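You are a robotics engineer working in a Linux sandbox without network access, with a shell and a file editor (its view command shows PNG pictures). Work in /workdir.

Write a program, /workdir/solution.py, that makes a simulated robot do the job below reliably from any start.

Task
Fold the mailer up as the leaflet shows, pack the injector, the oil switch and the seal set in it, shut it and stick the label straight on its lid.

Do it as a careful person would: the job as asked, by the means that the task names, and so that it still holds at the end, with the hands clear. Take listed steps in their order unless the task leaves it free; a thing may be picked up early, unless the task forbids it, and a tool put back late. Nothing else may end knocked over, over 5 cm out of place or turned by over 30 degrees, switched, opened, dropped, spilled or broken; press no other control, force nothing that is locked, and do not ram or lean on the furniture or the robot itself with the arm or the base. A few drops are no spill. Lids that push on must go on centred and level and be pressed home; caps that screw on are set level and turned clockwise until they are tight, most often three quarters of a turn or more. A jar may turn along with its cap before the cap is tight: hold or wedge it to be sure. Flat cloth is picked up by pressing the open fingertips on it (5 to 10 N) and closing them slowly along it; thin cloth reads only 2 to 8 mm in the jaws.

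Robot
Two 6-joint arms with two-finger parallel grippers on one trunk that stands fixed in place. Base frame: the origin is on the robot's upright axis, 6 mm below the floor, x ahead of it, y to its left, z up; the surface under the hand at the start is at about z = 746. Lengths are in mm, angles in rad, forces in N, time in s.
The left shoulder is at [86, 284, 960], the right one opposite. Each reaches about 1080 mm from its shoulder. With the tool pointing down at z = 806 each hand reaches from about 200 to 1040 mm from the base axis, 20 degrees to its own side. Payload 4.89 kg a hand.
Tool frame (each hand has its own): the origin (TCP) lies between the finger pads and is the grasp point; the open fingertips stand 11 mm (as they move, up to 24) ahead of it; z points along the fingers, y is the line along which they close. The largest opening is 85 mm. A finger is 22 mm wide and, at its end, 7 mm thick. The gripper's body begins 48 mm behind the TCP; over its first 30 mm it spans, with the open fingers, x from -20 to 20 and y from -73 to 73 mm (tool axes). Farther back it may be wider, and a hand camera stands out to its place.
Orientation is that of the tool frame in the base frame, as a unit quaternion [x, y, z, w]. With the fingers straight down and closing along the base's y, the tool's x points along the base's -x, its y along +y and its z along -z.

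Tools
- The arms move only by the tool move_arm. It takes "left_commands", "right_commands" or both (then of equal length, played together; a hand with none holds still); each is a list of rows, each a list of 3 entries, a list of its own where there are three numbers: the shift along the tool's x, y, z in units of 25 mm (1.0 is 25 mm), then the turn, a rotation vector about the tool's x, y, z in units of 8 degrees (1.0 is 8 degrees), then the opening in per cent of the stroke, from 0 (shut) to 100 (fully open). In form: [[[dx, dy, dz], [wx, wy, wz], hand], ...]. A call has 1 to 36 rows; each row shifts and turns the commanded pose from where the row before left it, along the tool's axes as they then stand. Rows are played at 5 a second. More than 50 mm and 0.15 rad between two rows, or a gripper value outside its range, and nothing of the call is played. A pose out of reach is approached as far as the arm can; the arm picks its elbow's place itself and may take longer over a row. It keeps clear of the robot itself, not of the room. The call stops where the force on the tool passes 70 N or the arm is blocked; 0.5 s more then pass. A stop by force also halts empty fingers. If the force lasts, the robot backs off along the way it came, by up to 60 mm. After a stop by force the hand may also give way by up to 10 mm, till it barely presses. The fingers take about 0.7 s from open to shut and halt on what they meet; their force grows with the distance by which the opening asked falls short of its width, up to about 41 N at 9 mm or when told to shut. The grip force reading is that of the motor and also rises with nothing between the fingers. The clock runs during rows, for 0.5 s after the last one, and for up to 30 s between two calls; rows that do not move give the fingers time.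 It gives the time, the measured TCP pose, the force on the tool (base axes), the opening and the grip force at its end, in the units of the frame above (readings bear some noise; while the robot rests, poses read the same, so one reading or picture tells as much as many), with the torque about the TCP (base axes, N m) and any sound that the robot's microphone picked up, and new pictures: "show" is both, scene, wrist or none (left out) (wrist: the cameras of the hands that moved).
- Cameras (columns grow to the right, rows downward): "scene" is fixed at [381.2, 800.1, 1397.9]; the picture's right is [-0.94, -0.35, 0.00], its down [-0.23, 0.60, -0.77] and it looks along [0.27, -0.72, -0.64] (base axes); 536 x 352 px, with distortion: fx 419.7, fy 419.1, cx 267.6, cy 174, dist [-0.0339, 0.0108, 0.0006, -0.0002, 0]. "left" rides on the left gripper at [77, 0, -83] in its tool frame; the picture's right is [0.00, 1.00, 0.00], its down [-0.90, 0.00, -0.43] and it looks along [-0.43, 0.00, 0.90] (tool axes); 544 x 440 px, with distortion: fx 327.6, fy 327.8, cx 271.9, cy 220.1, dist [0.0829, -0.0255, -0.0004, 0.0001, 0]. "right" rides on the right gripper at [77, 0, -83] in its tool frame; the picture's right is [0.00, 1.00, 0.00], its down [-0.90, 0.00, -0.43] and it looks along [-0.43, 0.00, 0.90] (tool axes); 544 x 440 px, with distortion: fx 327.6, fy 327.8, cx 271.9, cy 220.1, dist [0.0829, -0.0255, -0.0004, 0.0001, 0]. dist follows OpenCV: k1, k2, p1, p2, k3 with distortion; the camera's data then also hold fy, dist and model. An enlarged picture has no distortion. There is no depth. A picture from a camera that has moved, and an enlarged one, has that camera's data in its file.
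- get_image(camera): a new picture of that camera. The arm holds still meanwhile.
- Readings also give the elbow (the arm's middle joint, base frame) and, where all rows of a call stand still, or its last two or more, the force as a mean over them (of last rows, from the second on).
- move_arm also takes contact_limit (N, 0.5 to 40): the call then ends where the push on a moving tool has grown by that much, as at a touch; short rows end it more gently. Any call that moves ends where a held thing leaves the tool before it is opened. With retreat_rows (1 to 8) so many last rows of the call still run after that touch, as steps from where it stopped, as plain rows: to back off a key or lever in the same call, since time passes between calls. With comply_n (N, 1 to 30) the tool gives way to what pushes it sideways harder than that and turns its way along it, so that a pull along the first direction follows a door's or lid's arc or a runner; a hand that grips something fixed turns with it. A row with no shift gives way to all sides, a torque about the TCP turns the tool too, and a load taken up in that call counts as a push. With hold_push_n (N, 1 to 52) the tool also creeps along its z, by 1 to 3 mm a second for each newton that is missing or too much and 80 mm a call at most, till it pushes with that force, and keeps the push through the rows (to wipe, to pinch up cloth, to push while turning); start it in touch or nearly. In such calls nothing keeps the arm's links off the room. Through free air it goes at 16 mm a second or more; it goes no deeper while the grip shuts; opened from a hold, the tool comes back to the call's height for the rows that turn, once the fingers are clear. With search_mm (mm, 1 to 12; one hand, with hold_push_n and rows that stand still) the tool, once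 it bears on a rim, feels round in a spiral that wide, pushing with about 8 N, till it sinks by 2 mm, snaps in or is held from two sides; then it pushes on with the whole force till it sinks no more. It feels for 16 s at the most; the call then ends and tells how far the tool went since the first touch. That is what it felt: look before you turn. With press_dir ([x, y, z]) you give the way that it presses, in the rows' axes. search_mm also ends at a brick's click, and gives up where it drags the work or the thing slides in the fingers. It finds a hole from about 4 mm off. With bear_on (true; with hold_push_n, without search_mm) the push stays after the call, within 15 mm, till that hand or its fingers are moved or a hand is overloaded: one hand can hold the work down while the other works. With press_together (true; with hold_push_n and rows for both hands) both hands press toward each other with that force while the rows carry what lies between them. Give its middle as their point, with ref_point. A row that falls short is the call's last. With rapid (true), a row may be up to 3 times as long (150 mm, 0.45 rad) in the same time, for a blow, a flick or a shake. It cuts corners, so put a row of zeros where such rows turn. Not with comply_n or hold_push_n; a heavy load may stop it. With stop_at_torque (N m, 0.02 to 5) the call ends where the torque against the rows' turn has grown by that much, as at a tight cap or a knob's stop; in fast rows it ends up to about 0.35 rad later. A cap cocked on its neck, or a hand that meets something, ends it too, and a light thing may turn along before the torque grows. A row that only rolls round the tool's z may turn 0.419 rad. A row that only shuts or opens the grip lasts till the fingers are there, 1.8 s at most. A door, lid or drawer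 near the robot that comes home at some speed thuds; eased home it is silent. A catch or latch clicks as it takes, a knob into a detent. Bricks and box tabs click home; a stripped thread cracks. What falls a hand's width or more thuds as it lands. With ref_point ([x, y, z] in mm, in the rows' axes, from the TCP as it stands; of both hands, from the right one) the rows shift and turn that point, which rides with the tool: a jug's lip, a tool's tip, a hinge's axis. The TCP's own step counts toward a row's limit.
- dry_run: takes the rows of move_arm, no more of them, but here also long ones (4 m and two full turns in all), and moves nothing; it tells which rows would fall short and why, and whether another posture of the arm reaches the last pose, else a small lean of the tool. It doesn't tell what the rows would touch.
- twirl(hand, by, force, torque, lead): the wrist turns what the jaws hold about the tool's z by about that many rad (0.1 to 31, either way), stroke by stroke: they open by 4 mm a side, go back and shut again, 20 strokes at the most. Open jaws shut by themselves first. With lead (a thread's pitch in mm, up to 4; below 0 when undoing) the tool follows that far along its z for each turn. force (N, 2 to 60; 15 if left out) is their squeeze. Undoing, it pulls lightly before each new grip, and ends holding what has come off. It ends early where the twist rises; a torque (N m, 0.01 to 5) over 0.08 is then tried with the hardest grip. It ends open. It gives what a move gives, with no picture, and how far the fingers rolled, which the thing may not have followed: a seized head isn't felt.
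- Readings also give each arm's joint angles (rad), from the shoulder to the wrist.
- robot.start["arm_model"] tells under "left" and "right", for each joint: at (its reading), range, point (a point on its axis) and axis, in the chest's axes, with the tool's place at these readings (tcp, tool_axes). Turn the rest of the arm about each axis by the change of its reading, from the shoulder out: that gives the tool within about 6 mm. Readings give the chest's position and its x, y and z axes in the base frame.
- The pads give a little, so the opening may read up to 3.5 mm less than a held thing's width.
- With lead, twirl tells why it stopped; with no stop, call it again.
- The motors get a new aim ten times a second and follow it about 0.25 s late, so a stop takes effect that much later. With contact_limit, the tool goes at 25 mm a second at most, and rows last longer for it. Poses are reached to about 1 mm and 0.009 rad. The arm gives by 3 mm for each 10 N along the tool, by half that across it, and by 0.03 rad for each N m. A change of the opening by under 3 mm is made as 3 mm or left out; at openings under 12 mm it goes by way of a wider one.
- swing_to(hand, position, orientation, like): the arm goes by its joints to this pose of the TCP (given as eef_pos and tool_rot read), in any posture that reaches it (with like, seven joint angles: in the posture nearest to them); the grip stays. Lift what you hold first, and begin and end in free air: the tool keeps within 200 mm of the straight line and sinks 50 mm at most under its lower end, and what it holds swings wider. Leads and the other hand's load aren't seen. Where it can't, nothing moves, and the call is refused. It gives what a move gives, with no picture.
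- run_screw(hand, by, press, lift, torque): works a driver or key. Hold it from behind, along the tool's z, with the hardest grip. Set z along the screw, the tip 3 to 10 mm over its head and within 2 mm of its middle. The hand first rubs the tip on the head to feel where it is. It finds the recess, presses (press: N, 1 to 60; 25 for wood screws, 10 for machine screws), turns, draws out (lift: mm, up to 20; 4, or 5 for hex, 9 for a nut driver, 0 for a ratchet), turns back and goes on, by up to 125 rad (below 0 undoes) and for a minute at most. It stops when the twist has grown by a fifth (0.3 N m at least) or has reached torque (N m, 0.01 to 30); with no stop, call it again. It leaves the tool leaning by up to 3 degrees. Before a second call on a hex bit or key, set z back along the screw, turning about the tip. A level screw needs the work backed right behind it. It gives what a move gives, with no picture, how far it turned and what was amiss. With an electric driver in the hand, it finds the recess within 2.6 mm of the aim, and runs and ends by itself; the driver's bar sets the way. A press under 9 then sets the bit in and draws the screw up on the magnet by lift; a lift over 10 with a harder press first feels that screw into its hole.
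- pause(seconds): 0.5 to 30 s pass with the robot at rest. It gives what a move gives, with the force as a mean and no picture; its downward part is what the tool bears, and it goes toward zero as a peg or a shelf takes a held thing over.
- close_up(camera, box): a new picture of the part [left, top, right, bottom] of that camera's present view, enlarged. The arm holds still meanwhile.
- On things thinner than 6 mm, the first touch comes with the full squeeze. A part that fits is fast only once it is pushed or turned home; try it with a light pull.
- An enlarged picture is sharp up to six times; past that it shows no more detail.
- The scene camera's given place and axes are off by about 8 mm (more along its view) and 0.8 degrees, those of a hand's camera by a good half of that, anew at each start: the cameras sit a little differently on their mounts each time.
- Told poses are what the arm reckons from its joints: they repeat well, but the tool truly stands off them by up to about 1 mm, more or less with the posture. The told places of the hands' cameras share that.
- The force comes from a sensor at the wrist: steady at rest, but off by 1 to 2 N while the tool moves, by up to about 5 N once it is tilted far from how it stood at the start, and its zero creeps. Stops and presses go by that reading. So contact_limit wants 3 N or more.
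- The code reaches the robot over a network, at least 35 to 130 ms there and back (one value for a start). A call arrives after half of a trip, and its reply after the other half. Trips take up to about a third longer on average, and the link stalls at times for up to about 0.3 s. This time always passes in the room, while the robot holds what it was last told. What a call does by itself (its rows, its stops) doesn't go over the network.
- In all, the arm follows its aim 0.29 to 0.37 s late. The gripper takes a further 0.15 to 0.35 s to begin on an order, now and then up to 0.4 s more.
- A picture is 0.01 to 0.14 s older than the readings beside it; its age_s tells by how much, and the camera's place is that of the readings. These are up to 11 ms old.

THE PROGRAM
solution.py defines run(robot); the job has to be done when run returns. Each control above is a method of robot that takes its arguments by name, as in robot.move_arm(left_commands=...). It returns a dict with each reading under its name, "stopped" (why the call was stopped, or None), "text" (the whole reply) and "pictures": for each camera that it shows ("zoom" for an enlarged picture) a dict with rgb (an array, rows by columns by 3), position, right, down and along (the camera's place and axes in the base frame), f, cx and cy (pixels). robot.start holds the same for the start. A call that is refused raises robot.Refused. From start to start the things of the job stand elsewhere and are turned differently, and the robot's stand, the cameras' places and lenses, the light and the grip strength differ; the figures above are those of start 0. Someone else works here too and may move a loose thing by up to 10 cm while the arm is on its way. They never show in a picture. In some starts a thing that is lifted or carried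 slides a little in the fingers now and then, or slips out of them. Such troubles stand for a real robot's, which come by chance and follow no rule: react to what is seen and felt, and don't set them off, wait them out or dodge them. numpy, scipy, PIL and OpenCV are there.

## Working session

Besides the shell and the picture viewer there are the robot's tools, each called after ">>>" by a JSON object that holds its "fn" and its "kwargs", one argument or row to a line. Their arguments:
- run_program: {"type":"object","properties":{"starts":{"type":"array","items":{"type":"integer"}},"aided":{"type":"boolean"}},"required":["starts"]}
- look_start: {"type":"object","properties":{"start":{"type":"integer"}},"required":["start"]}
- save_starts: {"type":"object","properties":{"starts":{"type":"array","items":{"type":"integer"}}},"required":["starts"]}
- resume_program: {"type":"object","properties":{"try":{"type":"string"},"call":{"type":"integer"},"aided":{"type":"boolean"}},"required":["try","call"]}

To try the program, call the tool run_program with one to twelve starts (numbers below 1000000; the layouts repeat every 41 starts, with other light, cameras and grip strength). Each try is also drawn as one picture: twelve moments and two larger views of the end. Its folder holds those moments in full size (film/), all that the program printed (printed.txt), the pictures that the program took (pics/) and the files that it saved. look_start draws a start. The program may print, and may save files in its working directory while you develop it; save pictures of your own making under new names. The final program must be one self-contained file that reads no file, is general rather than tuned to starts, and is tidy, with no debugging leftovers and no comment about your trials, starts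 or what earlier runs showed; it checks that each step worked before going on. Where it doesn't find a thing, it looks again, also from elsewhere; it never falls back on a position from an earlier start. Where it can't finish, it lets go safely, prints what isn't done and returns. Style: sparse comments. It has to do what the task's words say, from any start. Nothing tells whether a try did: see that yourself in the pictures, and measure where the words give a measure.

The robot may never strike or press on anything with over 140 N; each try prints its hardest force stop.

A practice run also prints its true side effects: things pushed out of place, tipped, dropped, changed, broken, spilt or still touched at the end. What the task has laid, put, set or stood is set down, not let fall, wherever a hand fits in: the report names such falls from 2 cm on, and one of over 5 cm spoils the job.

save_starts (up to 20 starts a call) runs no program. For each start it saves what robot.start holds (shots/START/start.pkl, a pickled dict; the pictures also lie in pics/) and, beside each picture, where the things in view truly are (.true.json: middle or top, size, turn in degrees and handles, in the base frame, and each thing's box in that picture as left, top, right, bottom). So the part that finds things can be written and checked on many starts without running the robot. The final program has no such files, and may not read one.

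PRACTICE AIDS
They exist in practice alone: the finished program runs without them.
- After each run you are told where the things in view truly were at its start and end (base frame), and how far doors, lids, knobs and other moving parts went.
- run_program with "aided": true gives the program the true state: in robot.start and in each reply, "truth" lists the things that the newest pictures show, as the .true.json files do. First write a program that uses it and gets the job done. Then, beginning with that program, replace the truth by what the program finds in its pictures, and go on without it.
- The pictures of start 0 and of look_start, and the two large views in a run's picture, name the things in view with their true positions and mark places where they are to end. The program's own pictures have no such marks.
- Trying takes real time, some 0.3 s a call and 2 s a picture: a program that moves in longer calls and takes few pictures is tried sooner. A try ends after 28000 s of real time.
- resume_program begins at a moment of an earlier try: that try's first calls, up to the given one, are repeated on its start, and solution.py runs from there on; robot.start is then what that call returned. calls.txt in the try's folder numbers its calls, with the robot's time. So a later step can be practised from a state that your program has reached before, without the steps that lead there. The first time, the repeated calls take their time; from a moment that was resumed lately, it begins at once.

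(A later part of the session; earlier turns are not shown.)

>>> {"fn": "run_program", "kwargs": {
  "starts": [36,37,38,39,40,67,68,71,76,213]
}}

```text
start 36: the program ran to its end; ended at 514 s after 260 calls; force stops 0; side effects: none; picture: runs/071_start36/film.png
truly, at the start (base frame, mm): mailer middle [569.0, -69.0, 750.0], turned -104.0 degrees; injector middle [755.0, 351.0, 759.0], turned 87.0 degrees; mailer inside top [573.0, -70.0, 751.0], turned -104.0 degrees; oil switch middle [807.0, 148.0, 764.0], turned -22.0 degrees; seal set middle [580.0, 252.0, 759.0], turned -66.0 degrees; label middle [620.0, -419.0, 823.0], turned -68.0 degrees; label feeder middle [654.0, -405.0, 786.0], turned -68.0 degrees; mailer right back ear middle [626.0, -214.0, 750.0], turned to 0.0 degrees (shut 90.0, open 0.0); mailer right lid wing middle [719.0, -224.0, 750.0], turned to 0.0 degrees (shut 90.0, open 0.0); mailer right inner wall middle [520.0, -264.0, 750.0], turned to 0.0 degrees (shut 90.0, open 0.0); mailer right wall top middle [528.0, -231.0, 750.0], turned to 0.0 degrees (shut 90.0, open 0.0); mailer right outer wall middle [536.0, -199.0, 750.0], turned to 0.0 degrees (shut 90.0, open 0.0); mailer left inner wall middle [618.0, 127.0, 750.0], turned to 0.0 degrees (shut 90.0, open 0.0); mailer left wall top middle [610.0, 94.0, 750.0], turned to 0.0 degrees (shut 90.0, open 0.0); mailer back wall middle [658.0, -91.0, 750.0], turned to -0.0 degrees (shut 90.0, open 0.0); mailer lid middle [746.0, -113.0, 750.0], turned to -0.0 degrees (shut 90.0, open 0.0)
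truly, at the end (base frame, mm): mailer middle [622.0, -33.0, 750.0], turned -91.0 degrees; injector middle [651.0, -9.0, 762.0], turned 90.0 degrees; mailer inside top [626.0, -33.0, 751.0], turned -91.0 degrees; oil switch middle [651.0, 409.0, 766.0], turned -30.0 degrees; seal set middle [601.0, 297.0, 759.0], turned -66.0 degrees; label middle [620.0, -419.0, 823.0], turned -68.0 degrees; mailer right lid wing middle [686.0, -148.0, 872.0], turned to 0.0 degrees (shut 90.0, open 0.0); mailer tuck flap middle [689.0, -34.0, 958.0], turned to 1.1 degrees (shut 90.0, open 0.0); mailer right wall top middle [621.0, -133.0, 811.0], turned to 89.2 degrees (shut 90.0, open 0.0); mailer lid middle [687.0, -34.0, 871.0], turned to -1.4 degrees (shut 90.0, open 0.0); mailer right outer wall middle [621.0, -137.0, 781.0], turned to 89.5 degrees (shut 90.0, open 0.0); mailer right inner wall middle [621.0, -130.0, 781.0], turned to 90.2 degrees (shut 90.0, open 0.0); mailer front wall middle [560.0, -33.0, 780.0], turned to 89.5 degrees (shut 90.0, open 0.0); label feeder middle [654.0, -405.0, 786.0], turned -68.0 degrees; mailer back wall middle [684.0, -34.0, 781.0], turned to 89.2 degrees (shut 90.0, open 0.0); mailer left lid wing middle [688.0, 81.0, 872.0], turned to -0.7 degrees (shut 90.0, open 0.0)
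truly, parts that move: mailer right back ear turns from 90 (shut) to 0 (open) degrees: 0 at the start, -17 to 152.2 on the way, 89.5 at the end; mailer right lid wing turns from 90 (shut) to 0 (open) degrees: 0 at the start, 0 to 0 on the way, 0 at the end; mailer right inner wall turns from 90 (shut) to 0 (open) degrees: 0 at the start, 0 to 120.8 on the way, 90.2 at the end; mailer right wall top turns from 90 (shut) to 0 (open) degrees: 0 at the start, -0.5 to 93.8 on the way, 89.2 at the end; mailer right outer wall turns from 90 (shut) to 0 (open) degrees: 0 at the start, -0.1 to 90.9 on the way, 89.5 at the end; mailer left inner wall turns from 90 (shut) to 0 (open) degrees: 0 at the start, 0 to 110.4 on the way, 85.5 at the end; mailer left wall top turns from 90 (shut) to 0 (open) degrees: 0 at the start, 0 to 99.4 on the way, 93.9 at the end; mailer back wall turns from 90 (shut) to 0 (open) degrees: -0 at the start, -0.8 to 143.7 on the way, 89.2 at the end
Stopped: the oil switch could not be gripped. Not done: packing the cartons, folding the wings, folding the tuck flap, shutting the lid, sticking on the label.

start 37: the program ran to its end; ended at 91 s after 48 calls; force stops 1, the hardest at 97 N; side effects: none; picture: runs/071_start37/film.png
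truly, at the start (base frame, mm): mailer middle [704.0, -56.0, 738.0], turned 159.0 degrees; injector middle [726.0, 251.0, 748.0], turned -35.0 degrees; mailer inside top [703.0, -59.0, 740.0], turned 159.0 degrees; oil switch middle [662.0, 396.0, 753.0], turned -99.0 degrees; seal set middle [611.0, 270.0, 748.0], turned 133.0 degrees; label middle [892.0, -262.0, 812.0], turned -97.0 degrees; mailer lid middle [639.0, -226.0, 738.0], turned to -0.0 degrees (shut 90.0, open 0.0); mailer back wall middle [671.0, -142.0, 738.0], turned to -0.0 degrees (shut 90.0, open 0.0); mailer right lid wing middle [531.0, -186.0, 738.0], turned to 0.0 degrees (shut 90.0, open 0.0); mailer tuck flap middle [607.0, -307.0, 738.0], turned to -0.0 degrees (shut 90.0, open 0.0); mailer right back ear middle [553.0, -94.0, 738.0], turned to 0.0 degrees (shut 90.0, open 0.0); mailer left lid wing middle [745.0, -268.0, 738.0], turned to 0.0 degrees (shut 90.0, open 0.0); mailer left back ear middle [790.0, -186.0, 738.0], turned to 0.0 degrees (shut 90.0, open 0.0); mailer right outer wall middle [579.0, -7.0, 738.0], turned to 0.0 degrees (shut 90.0, open 0.0); mailer right wall top middle [548.0, 5.0, 738.0], turned to 0.0 degrees (shut 90.0, open 0.0); mailer left outer wall middle [829.0, -104.0, 738.0], turned to 0.0 degrees (shut 90.0, open 0.0)
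truly, at the end (base frame, mm): mailer middle [704.0, -56.0, 738.0], turned 159.0 degrees; injector middle [835.0, 439.0, 748.0], turned -35.0 degrees; mailer inside top [703.0, -59.0, 740.0], turned 159.0 degrees; oil switch middle [662.0, 396.0, 753.0], turned -99.0 degrees; seal set middle [780.0, 345.0, 748.0], turned 133.0 degrees; label middle [891.0, -262.0, 812.0], turned -98.0 degrees; label feeder middle [928.0, -267.0, 774.0], turned -98.0 degrees; mailer left back ear middle [790.0, -186.0, 738.0], turned to 0.0 degrees (shut 90.0, open 0.0); mailer right front ear middle [618.0, 75.0, 738.0], turned to 0.0 degrees (shut 90.0, open 0.0); mailer left wall top middle [861.0, -116.0, 738.0], turned to -0.0 degrees (shut 90.0, open 0.0); mailer left inner wall middle [892.0, -128.0, 738.0], turned to -0.0 degrees (shut 90.0, open 0.0); mailer left outer wall middle [829.0, -104.0, 738.0], turned to 0.0 degrees (shut 90.0, open 0.0); mailer right wall top middle [548.0, 5.0, 738.0], turned to -0.0 degrees (shut 90.0, open 0.0); mailer right inner wall middle [517.0, 17.0, 738.0], turned to -0.0 degrees (shut 90.0, open 0.0); mailer right outer wall middle [579.0, -7.0, 738.0], turned to 0.0 degrees (shut 90.0, open 0.0); mailer left lid wing middle [745.0, -268.0, 738.0], turned to 0.0 degrees (shut 90.0, open 0.0)
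truly, parts that move: mailer lid turns from 90 (shut) to 0 (open) degrees: -0 at the start, -0 to -0 on the way, 0 at the end; mailer back wall turns from 90 (shut) to 0 (open) degrees: -0 at the start, -0 to -0 on the way, -0 at the end; mailer right lid wing turns from 90 (shut) to 0 (open) degrees: 0 at the start, 0 to 0 on the way, 0 at the end; mailer tuck flap turns from 90 (shut) to 0 (open) degrees: -0 at the start, -0 to -0 on the way, 0 at the end; mailer right back ear turns from 90 (shut) to 0 (open) degrees: 0 at the start, 0 to 0 on the way, 0 at the end; mailer left lid wing turns from 90 (shut) to 0 (open) degrees: 0 at the start, 0 to 0 on the way, 0 at the end; mailer left back ear turns from 90 (shut) to 0 (open) degrees: 0 at the start, 0 to 0 on the way, 0 at the end; mailer right outer wall turns from 90 (shut) to 0 (open) degrees: 0 at the start, 0 to 0 on the way, 0 at the end
Stopped: the arm was stopped in row 3 (right hand): the force on the tool passed its limit at 97 N (the readings are from after the stop). Not done: laying out the mailer, raising the back wall, raising the front wall, rolling in the right wall, rolling in the left wall, packing the cartons, folding the wings, folding the tuck flap, shutting the lid, sticking on the label.

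start 38: the program ran to its end; ended at 688 s after 298 calls; force stops 0; side effects: none; picture: runs/071_start38/film.png
truly, at the start (base frame, mm): mailer middle [717.0, 34.0, 747.0], turned -126.0 degrees; injector middle [785.0, 460.0, 756.0], turned 0.0 degrees; mailer inside top [721.0, 32.0, 748.0], turned -126.0 degrees; oil switch middle [710.0, 287.0, 761.0], turned -41.0 degrees; seal set middle [622.0, 263.0, 756.0], turned 111.0 degrees; label middle [872.0, -296.0, 820.0], turned -67.0 degrees; mailer right inner wall middle [598.0, -128.0, 747.0], turned to 0.0 degrees (shut 90.0, open 0.0); mailer right wall top middle [618.0, -101.0, 747.0], turned to 0.0 degrees (shut 90.0, open 0.0); mailer right front ear middle [569.0, -14.0, 747.0], turned to -0.0 degrees (shut 90.0, open 0.0); mailer right outer wall middle [638.0, -74.0, 747.0], turned to 0.0 degrees (shut 90.0, open 0.0); mailer right back ear middle [715.0, -122.0, 747.0], turned to 0.0 degrees (shut 90.0, open 0.0); mailer left front ear middle [720.0, 190.0, 747.0], turned to -0.0 degrees (shut 90.0, open 0.0); mailer front wall middle [644.0, 89.0, 747.0], turned to 0.0 degrees (shut 90.0, open 0.0); mailer back wall middle [791.0, -21.0, 747.0], turned to -0.0 degrees (shut 90.0, open 0.0); mailer right lid wing middle [797.0, -167.0, 747.0], turned to 0.0 degrees (shut 90.0, open 0.0); mailer left outer wall middle [797.0, 142.0, 747.0], turned to 0.0 degrees (shut 90.0, open 0.0)
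truly, at the end (base frame, mm): label middle [623.0, -55.0, 807.0], turned -93.0 degrees; mailer right wall top middle [615.0, -134.0, 808.0], turned to 87.1 degrees (shut 90.0, open 0.0); mailer left wall top middle [627.0, 66.0, 807.0], turned to 93.9 degrees (shut 90.0, open 0.0); mailer right lid wing middle [616.0, -125.0, 783.0], turned to 92.3 degrees (shut 90.0, open 0.0); mailer left lid wing middle [627.0, 56.0, 783.0], turned to 93.8 degrees (shut 90.0, open 0.0); mailer right outer wall middle [614.0, -138.0, 777.0], turned to 89.6 degrees (shut 90.0, open 0.0); mailer left outer wall middle [627.0, 69.0, 777.0], turned to 89.6 degrees (shut 90.0, open 0.0); mailer right inner wall middle [615.0, -131.0, 778.0], turned to 92.2 degrees (shut 90.0, open 0.0); mailer left inner wall middle [627.0, 62.0, 777.0], turned to 85.4 degrees (shut 90.0, open 0.0); mailer lid middle [622.0, -34.0, 805.0], turned to 91.5 degrees (shut 90.0, open 0.0); mailer front wall middle [559.0, -31.0, 777.0], turned to 89.4 degrees (shut 90.0, open 0.0); mailer tuck flap middle [562.0, -31.0, 776.0], turned to 88.0 degrees (shut 90.0, open 0.0); mailer back wall middle [682.0, -38.0, 777.0], turned to 90.7 degrees (shut 90.0, open 0.0); label feeder middle [906.0, -282.0, 783.0], turned -67.0 degrees
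truly, parts that move: mailer right inner wall turns from 90 (shut) to 0 (open) degrees: 0 at the start, 0 to 120.3 on the way, 92.2 at the end; mailer right wall top turns from 90 (shut) to 0 (open) degrees: 0 at the start, -0.5 to 93 on the way, 87.1 at the end; mailer right front ear turns from 90 (shut) to 0 (open) degrees: -0 at the start, -14.8 to 153.5 on the way, 89.5 at the end; mailer right outer wall turns from 90 (shut) to 0 (open) degrees: 0 at the start, -0.1 to 90.4 on the way, 89.6 at the end; mailer right back ear turns from 90 (shut) to 0 (open) degrees: 0 at the start, -21.2 to 151.8 on the way, 89.5 at the end; mailer left front ear turns from 90 (shut) to 0 (open) degrees: -0 at the start, -14.8 to 155.4 on the way, 89.5 at the end; mailer front wall turns from 90 (shut) to 0 (open) degrees: 0 at the start, -0.2 to 141.9 on the way, 89.4 at the end; mailer back wall turns from 90 (shut) to 0 (open) degrees: -0 at the start, -0.7 to 145.3 on the way, 90.7 at the end
The mailer is folded, packed, shut and labelled.

start 39: the program ran to its end; ended at 744 s after 343 calls; force stops 0; side effects: none; picture: runs/071_start39/film.png
truly, at the start (base frame, mm): mailer middle [691.0, 160.0, 749.0], turned -50.0 degrees; injector middle [633.0, 430.0, 759.0], turned 20.0 degrees; mailer inside top [694.0, 162.0, 751.0], turned -50.0 degrees; oil switch middle [526.0, 437.0, 764.0], turned -79.0 degrees; seal set middle [474.0, 558.0, 759.0], turned -59.0 degrees; label middle [681.0, -200.0, 823.0], turned -76.0 degrees; label feeder middle [716.0, -191.0, 785.0], turned -76.0 degrees; mailer right front ear middle [703.0, 4.0, 749.0], turned to -0.0 degrees (shut 90.0, open 0.0); mailer left inner wall middle [562.0, 314.0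, 749.0], turned to 0.0 degrees (shut 90.0, open 0.0); mailer front wall middle [620.0, 101.0, 749.0], turned to 0.0 degrees (shut 90.0, open 0.0); mailer left wall top middle [583.0, 289.0, 749.0], turned to 0.0 degrees (shut 90.0, open 0.0); mailer left back ear middle [679.0, 316.0, 749.0], turned to 0.0 degrees (shut 90.0, open 0.0); mailer left lid wing middle [758.0, 365.0, 749.0], turned to 0.0 degrees (shut 90.0, open 0.0); mailer left outer wall middle [605.0, 263.0, 749.0], turned to 0.0 degrees (shut 90.0, open 0.0); mailer right outer wall middle [777.0, 57.0, 749.0], turned to 0.0 degrees (shut 90.0, open 0.0); mailer right wall top middle [798.0, 31.0, 749.0], turned to 0.0 degrees (shut 90.0, open 0.0)
truly, at the end (base frame, mm): label middle [621.0, 80.0, 810.0], turned -83.0 degrees; mailer right wall top middle [625.0, 0.0, 811.0], turned to 84.2 degrees (shut 90.0, open 0.0); mailer left wall top middle [602.0, 199.0, 810.0], turned to 93.6 degrees (shut 90.0, open 0.0); mailer right lid wing middle [625.0, 9.0, 786.0], turned to 91.9 degrees (shut 90.0, open 0.0); mailer left lid wing middle [604.0, 190.0, 786.0], turned to 93.0 degrees (shut 90.0, open 0.0); mailer right outer wall middle [626.0, -3.0, 780.0], turned to 89.6 degrees (shut 90.0, open 0.0); mailer left outer wall middle [602.0, 203.0, 780.0], turned to 89.6 degrees (shut 90.0, open 0.0); mailer right inner wall middle [625.0, 4.0, 781.0], turned to 95.1 degrees (shut 90.0, open 0.0); mailer left inner wall middle [603.0, 196.0, 780.0], turned to 85.7 degrees (shut 90.0, open 0.0); mailer lid middle [615.0, 100.0, 808.0], turned to 91.5 degrees (shut 90.0, open 0.0); label feeder middle [716.0, -191.0, 785.0], turned -76.0 degrees; mailer front wall middle [552.0, 93.0, 780.0],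 turned to 89.4 degrees (shut 90.0, open 0.0); mailer tuck flap middle [555.0, 93.0, 779.0], turned to 88.1 degrees (shut 90.0, open 0.0); mailer back wall middle [674.0, 107.0, 780.0], turned to 90.7 degrees (shut 90.0, open 0.0)
truly, parts that move: mailer right front ear turns from 90 (shut) to 0 (open) degrees: -0 at the start, -27.9 to 152.9 on the way, 89.5 at the end; mailer left inner wall turns from 90 (shut) to 0 (open) degrees: 0 at the start, 0 to 109.9 on the way, 85.7 at the end; mailer front wall turns from 90 (shut) to 0 (open) degrees: 0 at the start, -0.2 to 146.7 on the way, 89.4 at the end; mailer left wall top turns from 90 (shut) to 0 (open) degrees: 0 at the start, 0 to 98.3 on the way, 93.6 at the end; mailer left back ear turns from 90 (shut) to 0 (open) degrees: 0 at the start, -19.9 to 156.3 on the way, 89.6 at the end; mailer left lid wing turns from 90 (shut) to 0 (open) degrees: 0 at the start, -1 to 157.8 on the way, 93 at the end; mailer left outer wall turns from 90 (shut) to 0 (open) degrees: 0 at the start, 0 to 90.4 on the way, 89.6 at the end; mailer right outer wall turns from 90 (shut) to 0 (open) degrees: 0 at the start, -0.2 to 90.4 on the way, 89.6 at the end
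The mailer is folded, packed, shut and labelled.

start 40: the program ran to its end; ended at 704 s after 321 calls; force stops 0; side effects: none; picture: runs/071_start40/film.png
truly, at the start (base frame, mm): mailer middle [647.0, -163.0, 745.0], turned -76.0 degrees; injector middle [745.0, 298.0, 755.0], turned 138.0 degrees; mailer inside top [650.0, -162.0, 747.0], turned -76.0 degrees; oil switch middle [863.0, 182.0, 760.0], turned 7.0 degrees; seal set middle [681.0, 180.0, 755.0], turned -86.0 degrees; label middle [669.0, -471.0, 819.0], turned -131.0 degrees; mailer right outer wall middle [678.0, -293.0, 745.0], turned to 0.0 degrees (shut 90.0, open 0.0); mailer right front ear middle [588.0, -308.0, 745.0], turned to -0.0 degrees (shut 90.0, open 0.0); mailer right wall top middle [686.0, -326.0, 745.0], turned to 0.0 degrees (shut 90.0, open 0.0); mailer right inner wall middle [694.0, -358.0, 745.0], turned to 0.0 degrees (shut 90.0, open 0.0); mailer front wall middle [557.0, -184.0, 745.0], turned to 0.0 degrees (shut 90.0, open 0.0); mailer right back ear middle [765.0, -265.0, 745.0], turned to 0.0 degrees (shut 90.0, open 0.0); mailer back wall middle [736.0, -141.0, 745.0], turned to -0.0 degrees (shut 90.0, open 0.0); label feeder middle [698.0, -495.0, 781.0], turned -131.0 degrees; mailer left inner wall middle [599.0, 33.0, 745.0], turned to 0.0 degrees (shut 90.0, open 0.0); mailer right lid wing middle [852.0, -231.0, 745.0], turned to 0.0 degrees (shut 90.0, open 0.0)
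truly, at the end (base frame, mm): label middle [623.0, -64.0, 806.0], turned -94.0 degrees; mailer right wall top middle [615.0, -144.0, 807.0], turned to 87.3 degrees (shut 90.0, open 0.0); mailer left wall top middle [629.0, 56.0, 806.0], turned to 93.3 degrees (shut 90.0, open 0.0); mailer right lid wing middle [616.0, -135.0, 782.0], turned to 91.4 degrees (shut 90.0, open 0.0); mailer left lid wing middle [629.0, 47.0, 782.0], turned to 92.8 degrees (shut 90.0, open 0.0); mailer right outer wall middle [615.0, -147.0, 776.0], turned to 89.6 degrees (shut 90.0, open 0.0); mailer left outer wall middle [629.0, 60.0, 776.0], turned to 89.6 degrees (shut 90.0, open 0.0); mailer right inner wall middle [616.0, -140.0, 777.0], turned to 92.0 degrees (shut 90.0, open 0.0); mailer left inner wall middle [628.0, 52.0, 776.0], turned to 86.0 degrees (shut 90.0, open 0.0); mailer lid middle [623.0, -44.0, 804.0], turned to 91.5 degrees (shut 90.0, open 0.0); mailer front wall middle [560.0, -40.0, 776.0], turned to 89.4 degrees (shut 90.0, open 0.0); mailer tuck flap middle [563.0, -40.0, 775.0], turned to 88.1 degrees (shut 90.0, open 0.0); mailer back wall middle [683.0, -48.0, 776.0], turned to 90.7 degrees (shut 90.0, open 0.0); label feeder middle [698.0, -495.0, 781.0], turned -131.0 degrees
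truly, parts that move: mailer right outer wall turns from 90 (shut) to 0 (open) degrees: 0 at the start, -0.1 to 90.7 on the way, 89.6 at the end; mailer right front ear turns from 90 (shut) to 0 (open) degrees: -0 at the start, -23.5 to 150.9 on the way, 89.5 at the end; mailer right wall top turns from 90 (shut) to 0 (open) degrees: 0 at the start, -0.5 to 92.8 on the way, 87.3 at the end; mailer right inner wall turns from 90 (shut) to 0 (open) degrees: 0 at the start, 0 to 120.8 on the way, 92 at the end; mailer front wall turns from 90 (shut) to 0 (open) degrees: 0 at the start, -0.2 to 144.8 on the way, 89.4 at the end; mailer right back ear turns from 90 (shut) to 0 (open) degrees: 0 at the start, -23.1 to 153.2 on the way, 89.5 at the end; mailer back wall turns from 90 (shut) to 0 (open) degrees: -0 at the start, -0.7 to 146.1 on the way, 90.7 at the end; mailer left inner wall turns from 90 (shut) to 0 (open) degrees: 0 at the start, 0 to 106.5 on the way, 86 at the end
The mailer is folded, packed, shut and labelled.

start 67: the program ran to its end; ended at 677 s after 294 calls; force stops 0; side effects: none; picture: runs/071_start67/film.png
truly, at the start (base frame, mm): mailer middle [657.0, -31.0, 734.0], turned 133.0 degrees; injector middle [799.0, 291.0, 744.0], turned -172.0 degrees; mailer inside top [654.0, -33.0, 736.0], turned 133.0 degrees; oil switch middle [559.0, 369.0, 749.0], turned 84.0 degrees; seal set middle [599.0, 279.0, 744.0], turned -131.0 degrees; label middle [667.0, -337.0, 808.0], turned -91.0 degrees; mailer lid middle [523.0, -155.0, 734.0], turned to -0.0 degrees (shut 90.0, open 0.0); mailer back wall middle [589.0, -94.0, 734.0], turned to -0.0 degrees (shut 90.0, open 0.0); mailer tuck flap middle [460.0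, -215.0, 734.0], turned to -0.0 degrees (shut 90.0, open 0.0); mailer left lid wing middle [601.0, -240.0, 734.0], turned to 0.0 degrees (shut 90.0, open 0.0); mailer right lid wing middle [444.0, -72.0, 734.0], turned to 0.0 degrees (shut 90.0, open 0.0); mailer left back ear middle [677.0, -186.0, 734.0], turned to 0.0 degrees (shut 90.0, open 0.0); mailer right back ear middle [503.0, 0.0, 734.0], turned to 0.0 degrees (shut 90.0, open 0.0); mailer right front ear middle [636.0, 124.0, 734.0], turned to -0.0 degrees (shut 90.0, open 0.0); mailer right inner wall middle [519.0, 116.0, 734.0], turned to 0.0 degrees (shut 90.0, open 0.0); mailer right wall top middle [542.0, 92.0, 734.0], turned to 0.0 degrees (shut 90.0, open 0.0)
truly, at the end (base frame, mm): label middle [622.0, -57.0, 795.0], turned -93.0 degrees; mailer left wall top middle [625.0, 64.0, 795.0], turned to 94.6 degrees (shut 90.0, open 0.0); mailer right wall top middle [615.0, -136.0, 796.0], turned to 88.3 degrees (shut 90.0, open 0.0); mailer left lid wing middle [625.0, 55.0, 770.0], turned to 92.2 degrees (shut 90.0, open 0.0); mailer right lid wing middle [616.0, -127.0, 770.0], turned to 92.1 degrees (shut 90.0, open 0.0); mailer left outer wall middle [625.0, 67.0, 765.0], turned to 89.6 degrees (shut 90.0, open 0.0); mailer right outer wall middle [615.0, -139.0, 765.0], turned to 89.6 degrees (shut 90.0, open 0.0); mailer right inner wall middle [616.0, -132.0, 766.0], turned to 91.0 degrees (shut 90.0, open 0.0); mailer left inner wall middle [624.0, 60.0, 765.0], turned to 84.7 degrees (shut 90.0, open 0.0); mailer lid middle [621.0, -36.0, 793.0], turned to 91.5 degrees (shut 90.0, open 0.0); label feeder middle [704.0, -338.0, 770.0], turned -91.0 degrees; mailer front wall middle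 [558.0, -33.0, 765.0], turned to 89.5 degrees (shut 90.0, open 0.0); mailer tuck flap middle [561.0, -33.0, 764.0], turned to 88.1 degrees (shut 90.0, open 0.0); mailer back wall middle [681.0, -39.0, 765.0], turned to 90.7 degrees (shut 90.0, open 0.0)
truly, parts that move: mailer lid turns from 90 (shut) to 0 (open) degrees: -0 at the start, -2.4 to 91.5 on the way, 91.5 at the end; mailer back wall turns from 90 (shut) to 0 (open) degrees: -0 at the start, -0.8 to 147.2 on the way, 90.7 at the end; mailer tuck flap turns from 90 (shut) to 0 (open) degrees: -0 at the start, -0.1 to 119.5 on the way, 88.1 at the end; mailer left lid wing turns from 90 (shut) to 0 (open) degrees: 0 at the start, 0 to 156.3 on the way, 92.2 at the end; mailer right lid wing turns from 90 (shut) to 0 (open) degrees: 0 at the start, 0 to 156.5 on the way, 92.1 at the end; mailer left back ear turns from 90 (shut) to 0 (open) degrees: 0 at the start, -26.5 to 151.8 on the way, 89.6 at the end; mailer right back ear turns from 90 (shut) to 0 (open) degrees: 0 at the start, -26.5 to 152.9 on the way, 89.5 at the end; mailer right front ear turns from 90 (shut) to 0 (open) degrees: -0 at the start, -16.8 to 152.9 on the way, 89.5 at the end
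The mailer is folded, packed, shut and labelled.

start 68: the program ran to its end; ended at 653 s after 302 calls; force stops 0; side effects: none; picture: runs/071_start68/film.png
truly, at the start (base frame, mm): mailer middle [745.0, 158.0, 746.0], turned -84.0 degrees; injector middle [957.0, 548.0, 755.0], turned 146.0 degrees; mailer inside top [749.0, 159.0, 747.0], turned -84.0 degrees; oil switch middle [946.0, 392.0, 760.0], turned 94.0 degrees; seal set middle [707.0, 469.0, 755.0], turned -134.0 degrees; label middle [934.0, -92.0, 819.0], turned -59.0 degrees; mailer right inner wall middle [766.0, -42.0, 746.0], turned to 0.0 degrees (shut 90.0, open 0.0); mailer right front ear middle [668.0, 22.0, 746.0], turned to -0.0 degrees (shut 90.0, open 0.0); mailer right wall top middle [762.0, -9.0, 746.0], turned to 0.0 degrees (shut 90.0, open 0.0); mailer right outer wall middle [759.0, 25.0, 746.0], turned to 0.0 degrees (shut 90.0, open 0.0); mailer right back ear middle [848.0, 41.0, 746.0], turned to 0.0 degrees (shut 90.0, open 0.0); mailer left front ear middle [641.0, 275.0, 746.0], turned to -0.0 degrees (shut 90.0, open 0.0); label feeder middle [965.0, -73.0, 782.0], turned -59.0 degrees; mailer front wall middle [653.0, 149.0, 746.0], turned to 0.0 degrees (shut 90.0, open 0.0); mailer left inner wall middle [724.0, 358.0, 746.0], turned to 0.0 degrees (shut 90.0, open 0.0); mailer left wall top middle [727.0, 325.0, 746.0], turned to 0.0 degrees (shut 90.0, open 0.0)
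truly, at the end (base frame, mm): label middle [668.0, 63.0, 806.0], turned -87.0 degrees; mailer right wall top middle [671.0, -17.0, 807.0], turned to 83.0 degrees (shut 90.0, open 0.0); mailer left wall top middle [658.0, 183.0, 807.0], turned to 93.0 degrees (shut 90.0, open 0.0); mailer right lid wing middle [671.0, -8.0, 782.0], turned to 92.2 degrees (shut 90.0, open 0.0); mailer left lid wing middle [660.0, 174.0, 782.0], turned to 93.0 degrees (shut 90.0, open 0.0); mailer right outer wall middle [671.0, -20.0, 777.0], turned to 89.6 degrees (shut 90.0, open 0.0); mailer left outer wall middle [658.0, 186.0, 777.0], turned to 89.6 degrees (shut 90.0, open 0.0); mailer right inner wall middle [670.0, -13.0, 778.0], turned to 96.3 degrees (shut 90.0, open 0.0); mailer left inner wall middle [659.0, 179.0, 776.0], turned to 86.3 degrees (shut 90.0, open 0.0); mailer lid middle [665.0, 83.0, 804.0], turned to 91.5 degrees (shut 90.0, open 0.0); mailer front wall middle [603.0, 79.0, 776.0], turned to 89.5 degrees (shut 90.0, open 0.0); mailer tuck flap middle [606.0, 79.0, 775.0], turned to 88.1 degrees (shut 90.0, open 0.0); mailer back wall middle [726.0, 87.0, 776.0], turned to 90.7 degrees (shut 90.0, open 0.0); label feeder middle [965.0, -73.0, 782.0], turned -59.0 degrees
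truly, parts that move: mailer right inner wall turns from 90 (shut) to 0 (open) degrees: 0 at the start, 0 to 121.3 on the way, 96.3 at the end; mailer right front ear turns from 90 (shut) to 0 (open) degrees: -0 at the start, -14.1 to 152.8 on the way, 89.5 at the end; mailer right wall top turns from 90 (shut) to 0 (open) degrees: 0 at the start, -0.5 to 90.6 on the way, 83 at the end; mailer right outer wall turns from 90 (shut) to 0 (open) degrees: 0 at the start, -0.1 to 90.4 on the way, 89.6 at the end; mailer right back ear turns from 90 (shut) to 0 (open) degrees: 0 at the start, -25.3 to 151.1 on the way, 89.6 at the end; mailer left front ear turns from 90 (shut) to 0 (open) degrees: -0 at the start, -14.1 to 155.8 on the way, 89.5 at the end; mailer front wall turns from 90 (shut) to 0 (open) degrees: 0 at the start, -0.2 to 141.5 on the way, 89.5 at the end; mailer left inner wall turns from 90 (shut) to 0 (open) degrees: 0 at the start, 0 to 110.2 on the way, 86.3 at the end
The mailer is folded, packed, shut and labelled.

start 71: the program ran to its end; ended at 639 s after 279 calls; force stops 0; side effects: none; picture: runs/071_start71/film.png
truly, at the start (base frame, mm): mailer middle [572.0, 107.0, 747.0], turned -113.0 degrees; injector middle [664.0, 444.0, 756.0], turned 143.0 degrees; mailer inside top [576.0, 105.0, 748.0], turned -113.0 degrees; oil switch middle [504.0, 522.0, 761.0], turned -89.0 degrees; seal set middle [541.0, 418.0, 756.0], turned 47.0 degrees; label middle [793.0, -181.0, 820.0], turned -104.0 degrees; mailer right outer wall middle [520.0, -17.0, 747.0], turned to 0.0 degrees (shut 90.0, open 0.0); mailer right back ear middle [606.0, -46.0, 747.0], turned to 0.0 degrees (shut 90.0, open 0.0); mailer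 right wall top middle [507.0, -48.0, 747.0], turned to 0.0 degrees (shut 90.0, open 0.0); mailer right inner wall middle [494.0, -79.0, 747.0], turned to 0.0 degrees (shut 90.0, open 0.0); mailer right front ear middle [439.0, 25.0, 747.0], turned to -0.0 degrees (shut 90.0, open 0.0); mailer right lid wing middle [697.0, -70.0, 747.0], turned to 0.0 degrees (shut 90.0, open 0.0); mailer back wall middle [657.0, 71.0, 747.0], turned to -0.0 degrees (shut 90.0, open 0.0); mailer front wall middle [488.0, 142.0, 747.0], turned to 0.0 degrees (shut 90.0, open 0.0); mailer lid middle [740.0, 36.0, 747.0], turned to -0.0 degrees (shut 90.0, open 0.0); mailer tuck flap middle [820.0, 2.0, 747.0], turned to -0.0 degrees (shut 90.0, open 0.0)
truly, at the end (base frame, mm): label middle [615.0, 93.0, 807.0], turned -86.0 degrees; mailer right wall top middle [619.0, 13.0, 808.0], turned to 88.5 degrees (shut 90.0, open 0.0); mailer left wall top middle [604.0, 212.0, 808.0], turned to 93.6 degrees (shut 90.0, open 0.0); mailer right lid wing middle [618.0, 22.0, 783.0], turned to 92.5 degrees (shut 90.0, open 0.0); mailer left lid wing middle [606.0, 203.0, 783.0], turned to 93.3 degrees (shut 90.0, open 0.0); mailer left outer wall middle [604.0, 216.0, 778.0], turned to 89.6 degrees (shut 90.0, open 0.0); mailer right outer wall middle [619.0, 9.0, 778.0], turned to 89.5 degrees (shut 90.0, open 0.0); mailer right inner wall middle [618.0, 16.0, 778.0], turned to 90.9 degrees (shut 90.0, open 0.0); mailer left inner wall middle [605.0, 209.0, 777.0], turned to 85.7 degrees (shut 90.0, open 0.0); mailer lid middle [612.0, 113.0, 805.0], turned to 91.5 degrees (shut 90.0, open 0.0); mailer front wall middle [550.0, 108.0, 777.0], turned to 89.5 degrees (shut 90.0, open 0.0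); mailer tuck flap middle [553.0, 108.0, 776.0], turned to 88.1 degrees (shut 90.0, open 0.0); mailer back wall middle [672.0, 117.0, 777.0], turned to 90.7 degrees (shut 90.0, open 0.0); label feeder middle [829.0, -190.0, 783.0], turned -104.0 degrees
truly, parts that move: mailer right outer wall turns from 90 (shut) to 0 (open) degrees: 0 at the start, 0 to 90.4 on the way, 89.5 at the end; mailer right back ear turns from 90 (shut) to 0 (open) degrees: 0 at the start, -24.1 to 151.3 on the way, 89.5 at the end; mailer right wall top turns from 90 (shut) to 0 (open) degrees: 0 at the start, -0.5 to 93.9 on the way, 88.5 at the end; mailer right inner wall turns from 90 (shut) to 0 (open) degrees: 0 at the start, 0 to 120.8 on the way, 90.9 at the end; mailer right front ear turns from 90 (shut) to 0 (open) degrees: -0 at the start, -18.8 to 154 on the way, 89.5 at the end; mailer right lid wing turns from 90 (shut) to 0 (open) degrees: 0 at the start, 0 to 157 on the way, 92.5 at the end; mailer back wall turns from 90 (shut) to 0 (open) degrees: -0 at the start, -0.8 to 146.4 on the way, 90.7 at the end; mailer front wall turns from 90 (shut) to 0 (open) degrees: 0 at the start, -0.3 to 143.1 on the way, 89.5 at the end
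The mailer is folded, packed, shut and labelled.

start 76: the program ran to its end; ended at 634 s after 278 calls; force stops 0; side effects: none; picture: runs/071_start76/film.png
truly, at the start (base frame, mm): mailer middle [691.0, 162.0, 744.0], turned -132.0 degrees; injector middle [765.0, 514.0, 754.0], turned -37.0 degrees; mailer inside top [694.0, 160.0, 746.0], turned -132.0 degrees; oil switch middle [595.0, 409.0, 759.0], turned -49.0 degrees; seal set middle [922.0, 445.0, 754.0], turned 107.0 degrees; label middle [686.0, -292.0, 818.0], turned -56.0 degrees; mailer right inner wall middle [557.0, 13.0, 744.0], turned to 0.0 degrees (shut 90.0, open 0.0); mailer right wall top middle [579.0, 38.0, 744.0], turned to 0.0 degrees (shut 90.0, open 0.0); mailer right outer wall middle [602.0, 63.0, 744.0], turned to 0.0 degrees (shut 90.0, open 0.0); mailer right back ear middle [673.0, 7.0, 744.0], turned to 0.0 degrees (shut 90.0, open 0.0); mailer right front ear middle [539.0, 128.0, 744.0], turned to -0.0 degrees (shut 90.0, open 0.0); mailer right lid wing middle [751.0, -46.0, 744.0], turned to 0.0 degrees (shut 90.0, open 0.0); mailer front wall middle [623.0, 224.0, 744.0], turned to 0.0 degrees (shut 90.0, open 0.0); mailer left front ear middle [709.0, 318.0, 744.0], turned to -0.0 degrees (shut 90.0, open 0.0); mailer back wall middle [760.0, 101.0, 744.0], turned to -0.0 degrees (shut 90.0, open 0.0); label feeder middle [716.0, -271.0, 780.0], turned -56.0 degrees
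truly, at the end (base frame, mm): label middle [636.0, 26.0, 805.0], turned -87.0 degrees; mailer right wall top middle [636.0, -54.0, 805.0], turned to 87.3 degrees (shut 90.0, open 0.0); mailer left wall top middle [626.0, 146.0, 805.0], turned to 93.8 degrees (shut 90.0, open 0.0); mailer right lid wing middle [636.0, -45.0, 780.0], turned to 92.0 degrees (shut 90.0, open 0.0); mailer left lid wing middle [627.0, 137.0, 780.0], turned to 92.3 degrees (shut 90.0, open 0.0); mailer right outer wall middle [636.0, -57.0, 775.0], turned to 89.6 degrees (shut 90.0, open 0.0); mailer left outer wall middle [626.0, 150.0, 775.0], turned to 89.6 degrees (shut 90.0, open 0.0); mailer right inner wall middle [636.0, -50.0, 775.0], turned to 92.1 degrees (shut 90.0, open 0.0); mailer left inner wall middle [626.0, 143.0, 775.0], turned to 85.5 degrees (shut 90.0, open 0.0); mailer lid middle [632.0, 46.0, 803.0], turned to 91.5 degrees (shut 90.0, open 0.0); label feeder middle [716.0, -271.0, 780.0], turned -56.0 degrees; mailer front wall middle [569.0, 43.0, 774.0], turned to 89.4 degrees (shut 90.0, open 0.0); mailer tuck flap middle [572.0, 43.0, 773.0], turned to 88.1 degrees (shut 90.0, open 0.0); mailer back wall middle [692.0, 49.0, 775.0], turned to 90.7 degrees (shut 90.0, open 0.0)
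truly, parts that move: mailer right inner wall turns from 90 (shut) to 0 (open) degrees: 0 at the start, 0 to 119 on the way, 92.1 at the end; mailer right wall top turns from 90 (shut) to 0 (open) degrees: 0 at the start, -0.5 to 92.4 on the way, 87.3 at the end; mailer right outer wall turns from 90 (shut) to 0 (open) degrees: 0 at the start, 0 to 90.4 on the way, 89.6 at the end; mailer right back ear turns from 90 (shut) to 0 (open) degrees: 0 at the start, -24.2 to 153.2 on the way, 89.5 at the end; mailer right front ear turns from 90 (shut) to 0 (open) degrees: -0 at the start, -27.6 to 151.9 on the way, 89.5 at the end; mailer right lid wing turns from 90 (shut) to 0 (open) degrees: 0 at the start, 0 to 156.1 on the way, 92 at the end; mailer front wall turns from 90 (shut) to 0 (open) degrees: 0 at the start, -0.1 to 146.2 on the way, 89.4 at the end; mailer left front ear turns from 90 (shut) to 0 (open) degrees: -0 at the start, -27.6 to 152.2 on the way, 89.5 at the end
The mailer is folded, packed, shut and labelled.

start 213: the program ran to its end; ended at 692 s after 309 calls; force stops 0; side effects: none; picture: runs/071_start213/film.png
truly, at the start (base frame, mm): mailer middle [593.0, -180.0, 733.0], turned -74.0 degrees; injector middle [882.0, 191.0, 742.0], turned -109.0 degrees; mailer inside top [596.0, -178.0, 734.0], turned -74.0 degrees; oil switch middle [778.0, 124.0, 747.0], turned 135.0 degrees; seal set middle [602.0, 176.0, 742.0], turned 76.0 degrees; label middle [800.0, -409.0, 806.0], turned -131.0 degrees; mailer right front ear middle [541.0, -327.0, 733.0], turned to -0.0 degrees (shut 90.0, open 0.0); mailer right outer wall middle [630.0, -308.0, 733.0], turned to 0.0 degrees (shut 90.0, open 0.0); mailer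 front wall middle [504.0, -205.0, 733.0], turned to 0.0 degrees (shut 90.0, open 0.0); mailer right wall top middle [640.0, -341.0, 733.0], turned to 0.0 degrees (shut 90.0, open 0.0); mailer right inner wall middle [649.0, -373.0, 733.0], turned to 0.0 degrees (shut 90.0, open 0.0); mailer right back ear middle [715.0, -276.0, 733.0], turned to 0.0 degrees (shut 90.0, open 0.0); mailer back wall middle [681.0, -154.0, 733.0], turned to -0.0 degrees (shut 90.0, open 0.0); mailer left front ear middle [470.0, -83.0, 733.0], turned to -0.0 degrees (shut 90.0, open 0.0); mailer left outer wall middle [555.0, -51.0, 733.0], turned to 0.0 degrees (shut 90.0, open 0.0); mailer left inner wall middle [536.0, 13.0, 733.0], turned to 0.0 degrees (shut 90.0, open 0.0)
truly, at the end (base frame, mm): label middle [621.0, -66.0, 793.0], turned -96.0 degrees; mailer right wall top middle [609.0, -144.0, 794.0], turned to 88.2 degrees (shut 90.0, open 0.0); mailer left wall top middle [629.0, 55.0, 794.0], turned to 93.2 degrees (shut 90.0, open 0.0); mailer left lid wing middle [629.0, 46.0, 769.0], turned to 92.5 degrees (shut 90.0, open 0.0); mailer right lid wing middle [610.0, -136.0, 769.0], turned to 90.7 degrees (shut 90.0, open 0.0); mailer left outer wall middle [629.0, 59.0, 764.0], turned to 89.6 degrees (shut 90.0, open 0.0); mailer right outer wall middle [608.0, -147.0, 764.0], turned to 89.6 degrees (shut 90.0, open 0.0); mailer right inner wall middle [609.0, -140.0, 764.0], turned to 91.1 degrees (shut 90.0, open 0.0); mailer left inner wall middle [629.0, 52.0, 763.0], turned to 86.1 degrees (shut 90.0, open 0.0); mailer lid middle [620.0, -44.0, 791.0], turned to 91.5 degrees (shut 90.0, open 0.0); mailer front wall middle [557.0, -38.0, 763.0], turned to 89.5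 degrees (shut 90.0, open 0.0); mailer tuck flap middle [561.0, -38.0, 762.0], turned to 88.1 degrees (shut 90.0, open 0.0); mailer back wall middle [680.0, -50.0, 763.0], turned to 90.7 degrees (shut 90.0, open 0.0); label feeder middle [828.0, -433.0, 769.0], turned -131.0 degrees
truly, parts that move: mailer right front ear turns from 90 (shut) to 0 (open) degrees: -0 at the start, -27.9 to 153.5 on the way, 89.5 at the end; mailer right outer wall turns from 90 (shut) to 0 (open) degrees: 0 at the start, -0.1 to 90.4 on the way, 89.6 at the end; mailer front wall turns from 90 (shut) to 0 (open) degrees: 0 at the start, -0.1 to 146.7 on the way, 89.5 at the end; mailer right wall top turns from 90 (shut) to 0 (open) degrees: 0 at the start, -0.5 to 93.7 on the way, 88.2 at the end; mailer right inner wall turns from 90 (shut) to 0 (open) degrees: 0 at the start, 0 to 120.7 on the way, 91.1 at the end; mailer right back ear turns from 90 (shut) to 0 (open) degrees: 0 at the start, -23 to 152.7 on the way, 89.5 at the end; mailer back wall turns from 90 (shut) to 0 (open) degrees: -0 at the start, -0.6 to 146 on the way, 90.7 at the end; mailer left front ear turns from 90 (shut) to 0 (open) degrees: -0 at the start, -27.9 to 154.5 on the way, 89.5 at the end
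The mailer is folded, packed, shut and labelled.
```

```bash
cd /workdir; ls runs/071_start36/pics/*.png | xargs -n1 basename | tr '\n' ' '; echo; ls runs/071_start37/pics/*.png | xargs -n1 basename | tr '\n' ' '; tail -12 runs/071_start37/calls.txt; cat mont.py; cat addl.py; cat off.py
```

```text
000_left.png 000_right.png 000_scene.png 002_right.png 003_left.png 005_right.png 006_left.png 009_right.png 010_left.png 012_right.png 013_left.png 020_right.png 021_left.png 023_right.png 024_left.png 027_left.png 038_left.png 050_right.png 051_left.png 053_left.png 062_left.png 072_right.png 073_left.png 081_right.png 082_left.png 090_right.png 091_left.png 099_right.png 100_left.png 128_left.png 141_right.png 155_right.png 180_left.png 194_left.png 215_right.png 216_left.png 219_left.png 224_left.png 225_right.png 232_right.png 233_left.png 244_right.png 245_left.png 248_left.png 255_left.png 262_left.png 270_left.png 277_left.png 284_left.png 292_left.png 
000_left.png 000_right.png 000_scene.png 002_right.png 003_left.png 005_right.png 006_left.png 009_right.png 010_left.png 012_right.png 013_left.png 020_right.png 021_left.png 023_right.png 024_left.png 027_left.png 038_left.png 37 54.8 s move_arm
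38 56.3 s move_arm
39 57.6 s move_arm
40 63.7 s move_arm
41 64.8 s move_arm
42 66.2 s move_arm
43 68.9 s move_arm
44 76.8 s move_arm
45 77.9 s move_arm
46 80.2 s move_arm
47 89.0 s move_arm
48 91.1 s move_arm
import sys,cv2,numpy as np
def mont(files,out,cols=3,scale=1.0,flip=False):
    I=[cv2.imread(f) if isinstance(f,str) else f for f in files]
    h=max(i.shape[0] for i in I);w=max(i.shape[1] for i in I)
    J=[]
    for i,f in zip(I,files):
        if flip:i=i[::-1,::-1]
        c=np.zeros((h,w,3),np.uint8);c[:i.shape[0],:i.shape[1]]=i
        c=cv2.resize(c,None,fx=scale,fy=scale,interpolation=cv2.INTER_AREA if scale<1 else cv2.INTER_CUBIC)
        if isinstance(f,str):cv2.putText(c,f.split('/')[-1][:-4],(3,14),0,0.5,(0,255,255),1)
        J.append(c)
    while len(J)%cols:J.append(J[0]*0)
    cv2.imwrite(out,np.vstack([np.hstack(J[k:k+cols]) for k in range(0,len(J),cols)]))
if __name__=='__main__':
    mont(sys.argv[5:],sys.argv[1],int(sys.argv[2]),float(sys.argv[3]),int(sys.argv[4]))
import pickle,json,glob,model,numpy as np
from PIL import Image
ns=model.load(*[f+'.py' for f in 'lib geom see place fold pack shut label main dbg'.split()])
L=pickle.load(open('layouts.pkl','rb'))
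for n in range(26,36):
    T={}
    for f in glob.glob(f'shots/{n}/pics/*.true.json'):
        d=json.load(open(f)); d=d if isinstance(d,list) else d.get('things',d)
        for t in d: T[t['name']]=t
    z=T['mailer']['centre'][2]-1.5
    views=[]
    for f in sorted(glob.glob(f'runs/059_start{n}/pics/0*.png'))[3:5]:
        p=json.load(open(f[:-3]+'json')); p['rgb']=np.array(Image.open(f).convert('RGB'))
        views.append(ns['View'](f[:-4].split('_')[-1],p,{},{}))
    e=ns['table_edge'](views,z)
    L[n]={k:(*T[k]['centre'][:2],T[k]['yaw']) for k in ('mailer','label','injector','seal set','oil switch') if k in T}|dict(z=z,edge=(e.o[0],e.yaw))
    if len(L[n])<7: print(n,'missing',list(L[n]))
pickle.dump(L,open('layouts.pkl','wb'))
Frame=ns['Frame']
class G: pass
for n,l in L.items():
    if 'label' not in l: continue
    g=G(); g.label=dict(zip(('x','y','yaw'),l['label']),z=815); g.edge=Frame((l['edge'][0],0,740),l['edge'][1])
    c=g.edge.local([ns['feeder'](g).point(c*(120,164,0)) for c in ns['CORNERS']])
    print(n,'edge %.0f %.0f'%l['edge'],'label %.0f %.0f %.0f'%tuple(l['label']),'feeder u %.0f..%.0f d %.0f..%.0f'%(c[:,0].min(),c[:,0].max(),c[:,1].min(),c[:,1].max()),'work',ns['workplace'](g).o[:2].round(),'bench',ns['bench'](g).o[:2].round())
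"""off.py FIRST LAST layouts... : kinematic check of the stages with perfect perception"""
import sys,os,pickle,model,numpy as np
from multiprocessing import Pool
FILES=[f+'.py' for f in 'lib geom see place fold pack shut label main dbg exp'.split() if os.path.exists(f'/workdir/dev/{f}.py')]
L=pickle.load(open('/workdir/layouts.pkl','rb'))
L[90]={**L[16],'edge':(400,-97)};L[91]={**L[16],'edge':(400,-83)};L[92]={**L[21],'edge':(600,-97)}
L[93]={**L[2],'edge':(400,-97)}
L[94]={**L[27],'label':(930,-130,-128)};L[95]={**L[30],'edge':(410,-96),'label':(780,-150,-90)};L[96]={**L[27],'edge':(595,-96),'label':(950,-150,-90)}
rng=np.random.default_rng(1)
for n in range(100,124):
    ex,d=rng.uniform(410,590),rng.uniform(130,400);ey=rng.uniform(-96,-83)
    L[n]={**L[0],'edge':(ex,ey),'mailer':(ex+100,200,-90),'label':(ex+d,-np.interp(d,(130,360),(235,90))-rng.uniform(0,60),rng.uniform(-131,-55))}|{k:(650+90*i,520,0) for i,k in enumerate(('injector','seal set','oil switch'))}
def one(n):
    ns=model.load(*FILES);l=L[n];Frame=ns['Frame'];z=l['z']
    f=model.Fake(ns,pickle.load(open(f'/workdir/shots/{n if n<90 else 16}/start.pkl','rb')),verbose=False);g=f.rig=ns['Job'](f)
    exec(open('/workdir/stubs.py').read(),ns)
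    g.box=dict(zip(('x','y','yaw'),l['mailer']),z=z);g.label=dict(zip(('x','y','yaw'),l['label']),z=z+75);g.edge=f.edge=Frame((l['edge'][0],0,z),l['edge'][1])
    g.cartons={k:Frame((*l[k][:2],z),l[k][2]) for k in ns['CARTONS']};ns['G']=g
    F=ns['feeder'](g);P=np.mgrid[-60:61:10,-59:60:9.8,5:76:10].reshape(3,-1).T;P=P[(abs(P[:,0])>55)|(abs(P[:,1])>55)|(P[:,2]>70)]
    f.extra={'feeder':P@F.R.T+F.o,'label':np.mgrid[-55:56:10,-82:-59:7,75:76].reshape(3,-1).T@F.R.T+F.o}
    names=[s.__name__ for _,s in ns['STEPS']];t0=0
    try:
        for i,(_,s) in enumerate(ns['STEPS'][:names.index(sys.argv[2])+1]):
            f.quiet=i<names.index(sys.argv[1])
            s(g)
            if f.quiet:t0=f.t
    except ns['Halt'] as e: print(n,'HALT',e)
    return n,f.issues,f.t-t0
if __name__=='__main__':
    R=Pool(2).map(one,[int(a) for a in sys.argv[3:]] or [n for n in L if n<100])
    if os.environ.get('ONLY'): R=[(n,[(w,{k:v for k,v in W.items() if __import__('re').search(os.environ['ONLY'],k)}) for w,W in i],t) for n,i,t in R]
    model.summary([(n,type('F',(),{'issues':i})) for n,i,t in R],40);print('time',[round(t) for _,_,t in R])
```

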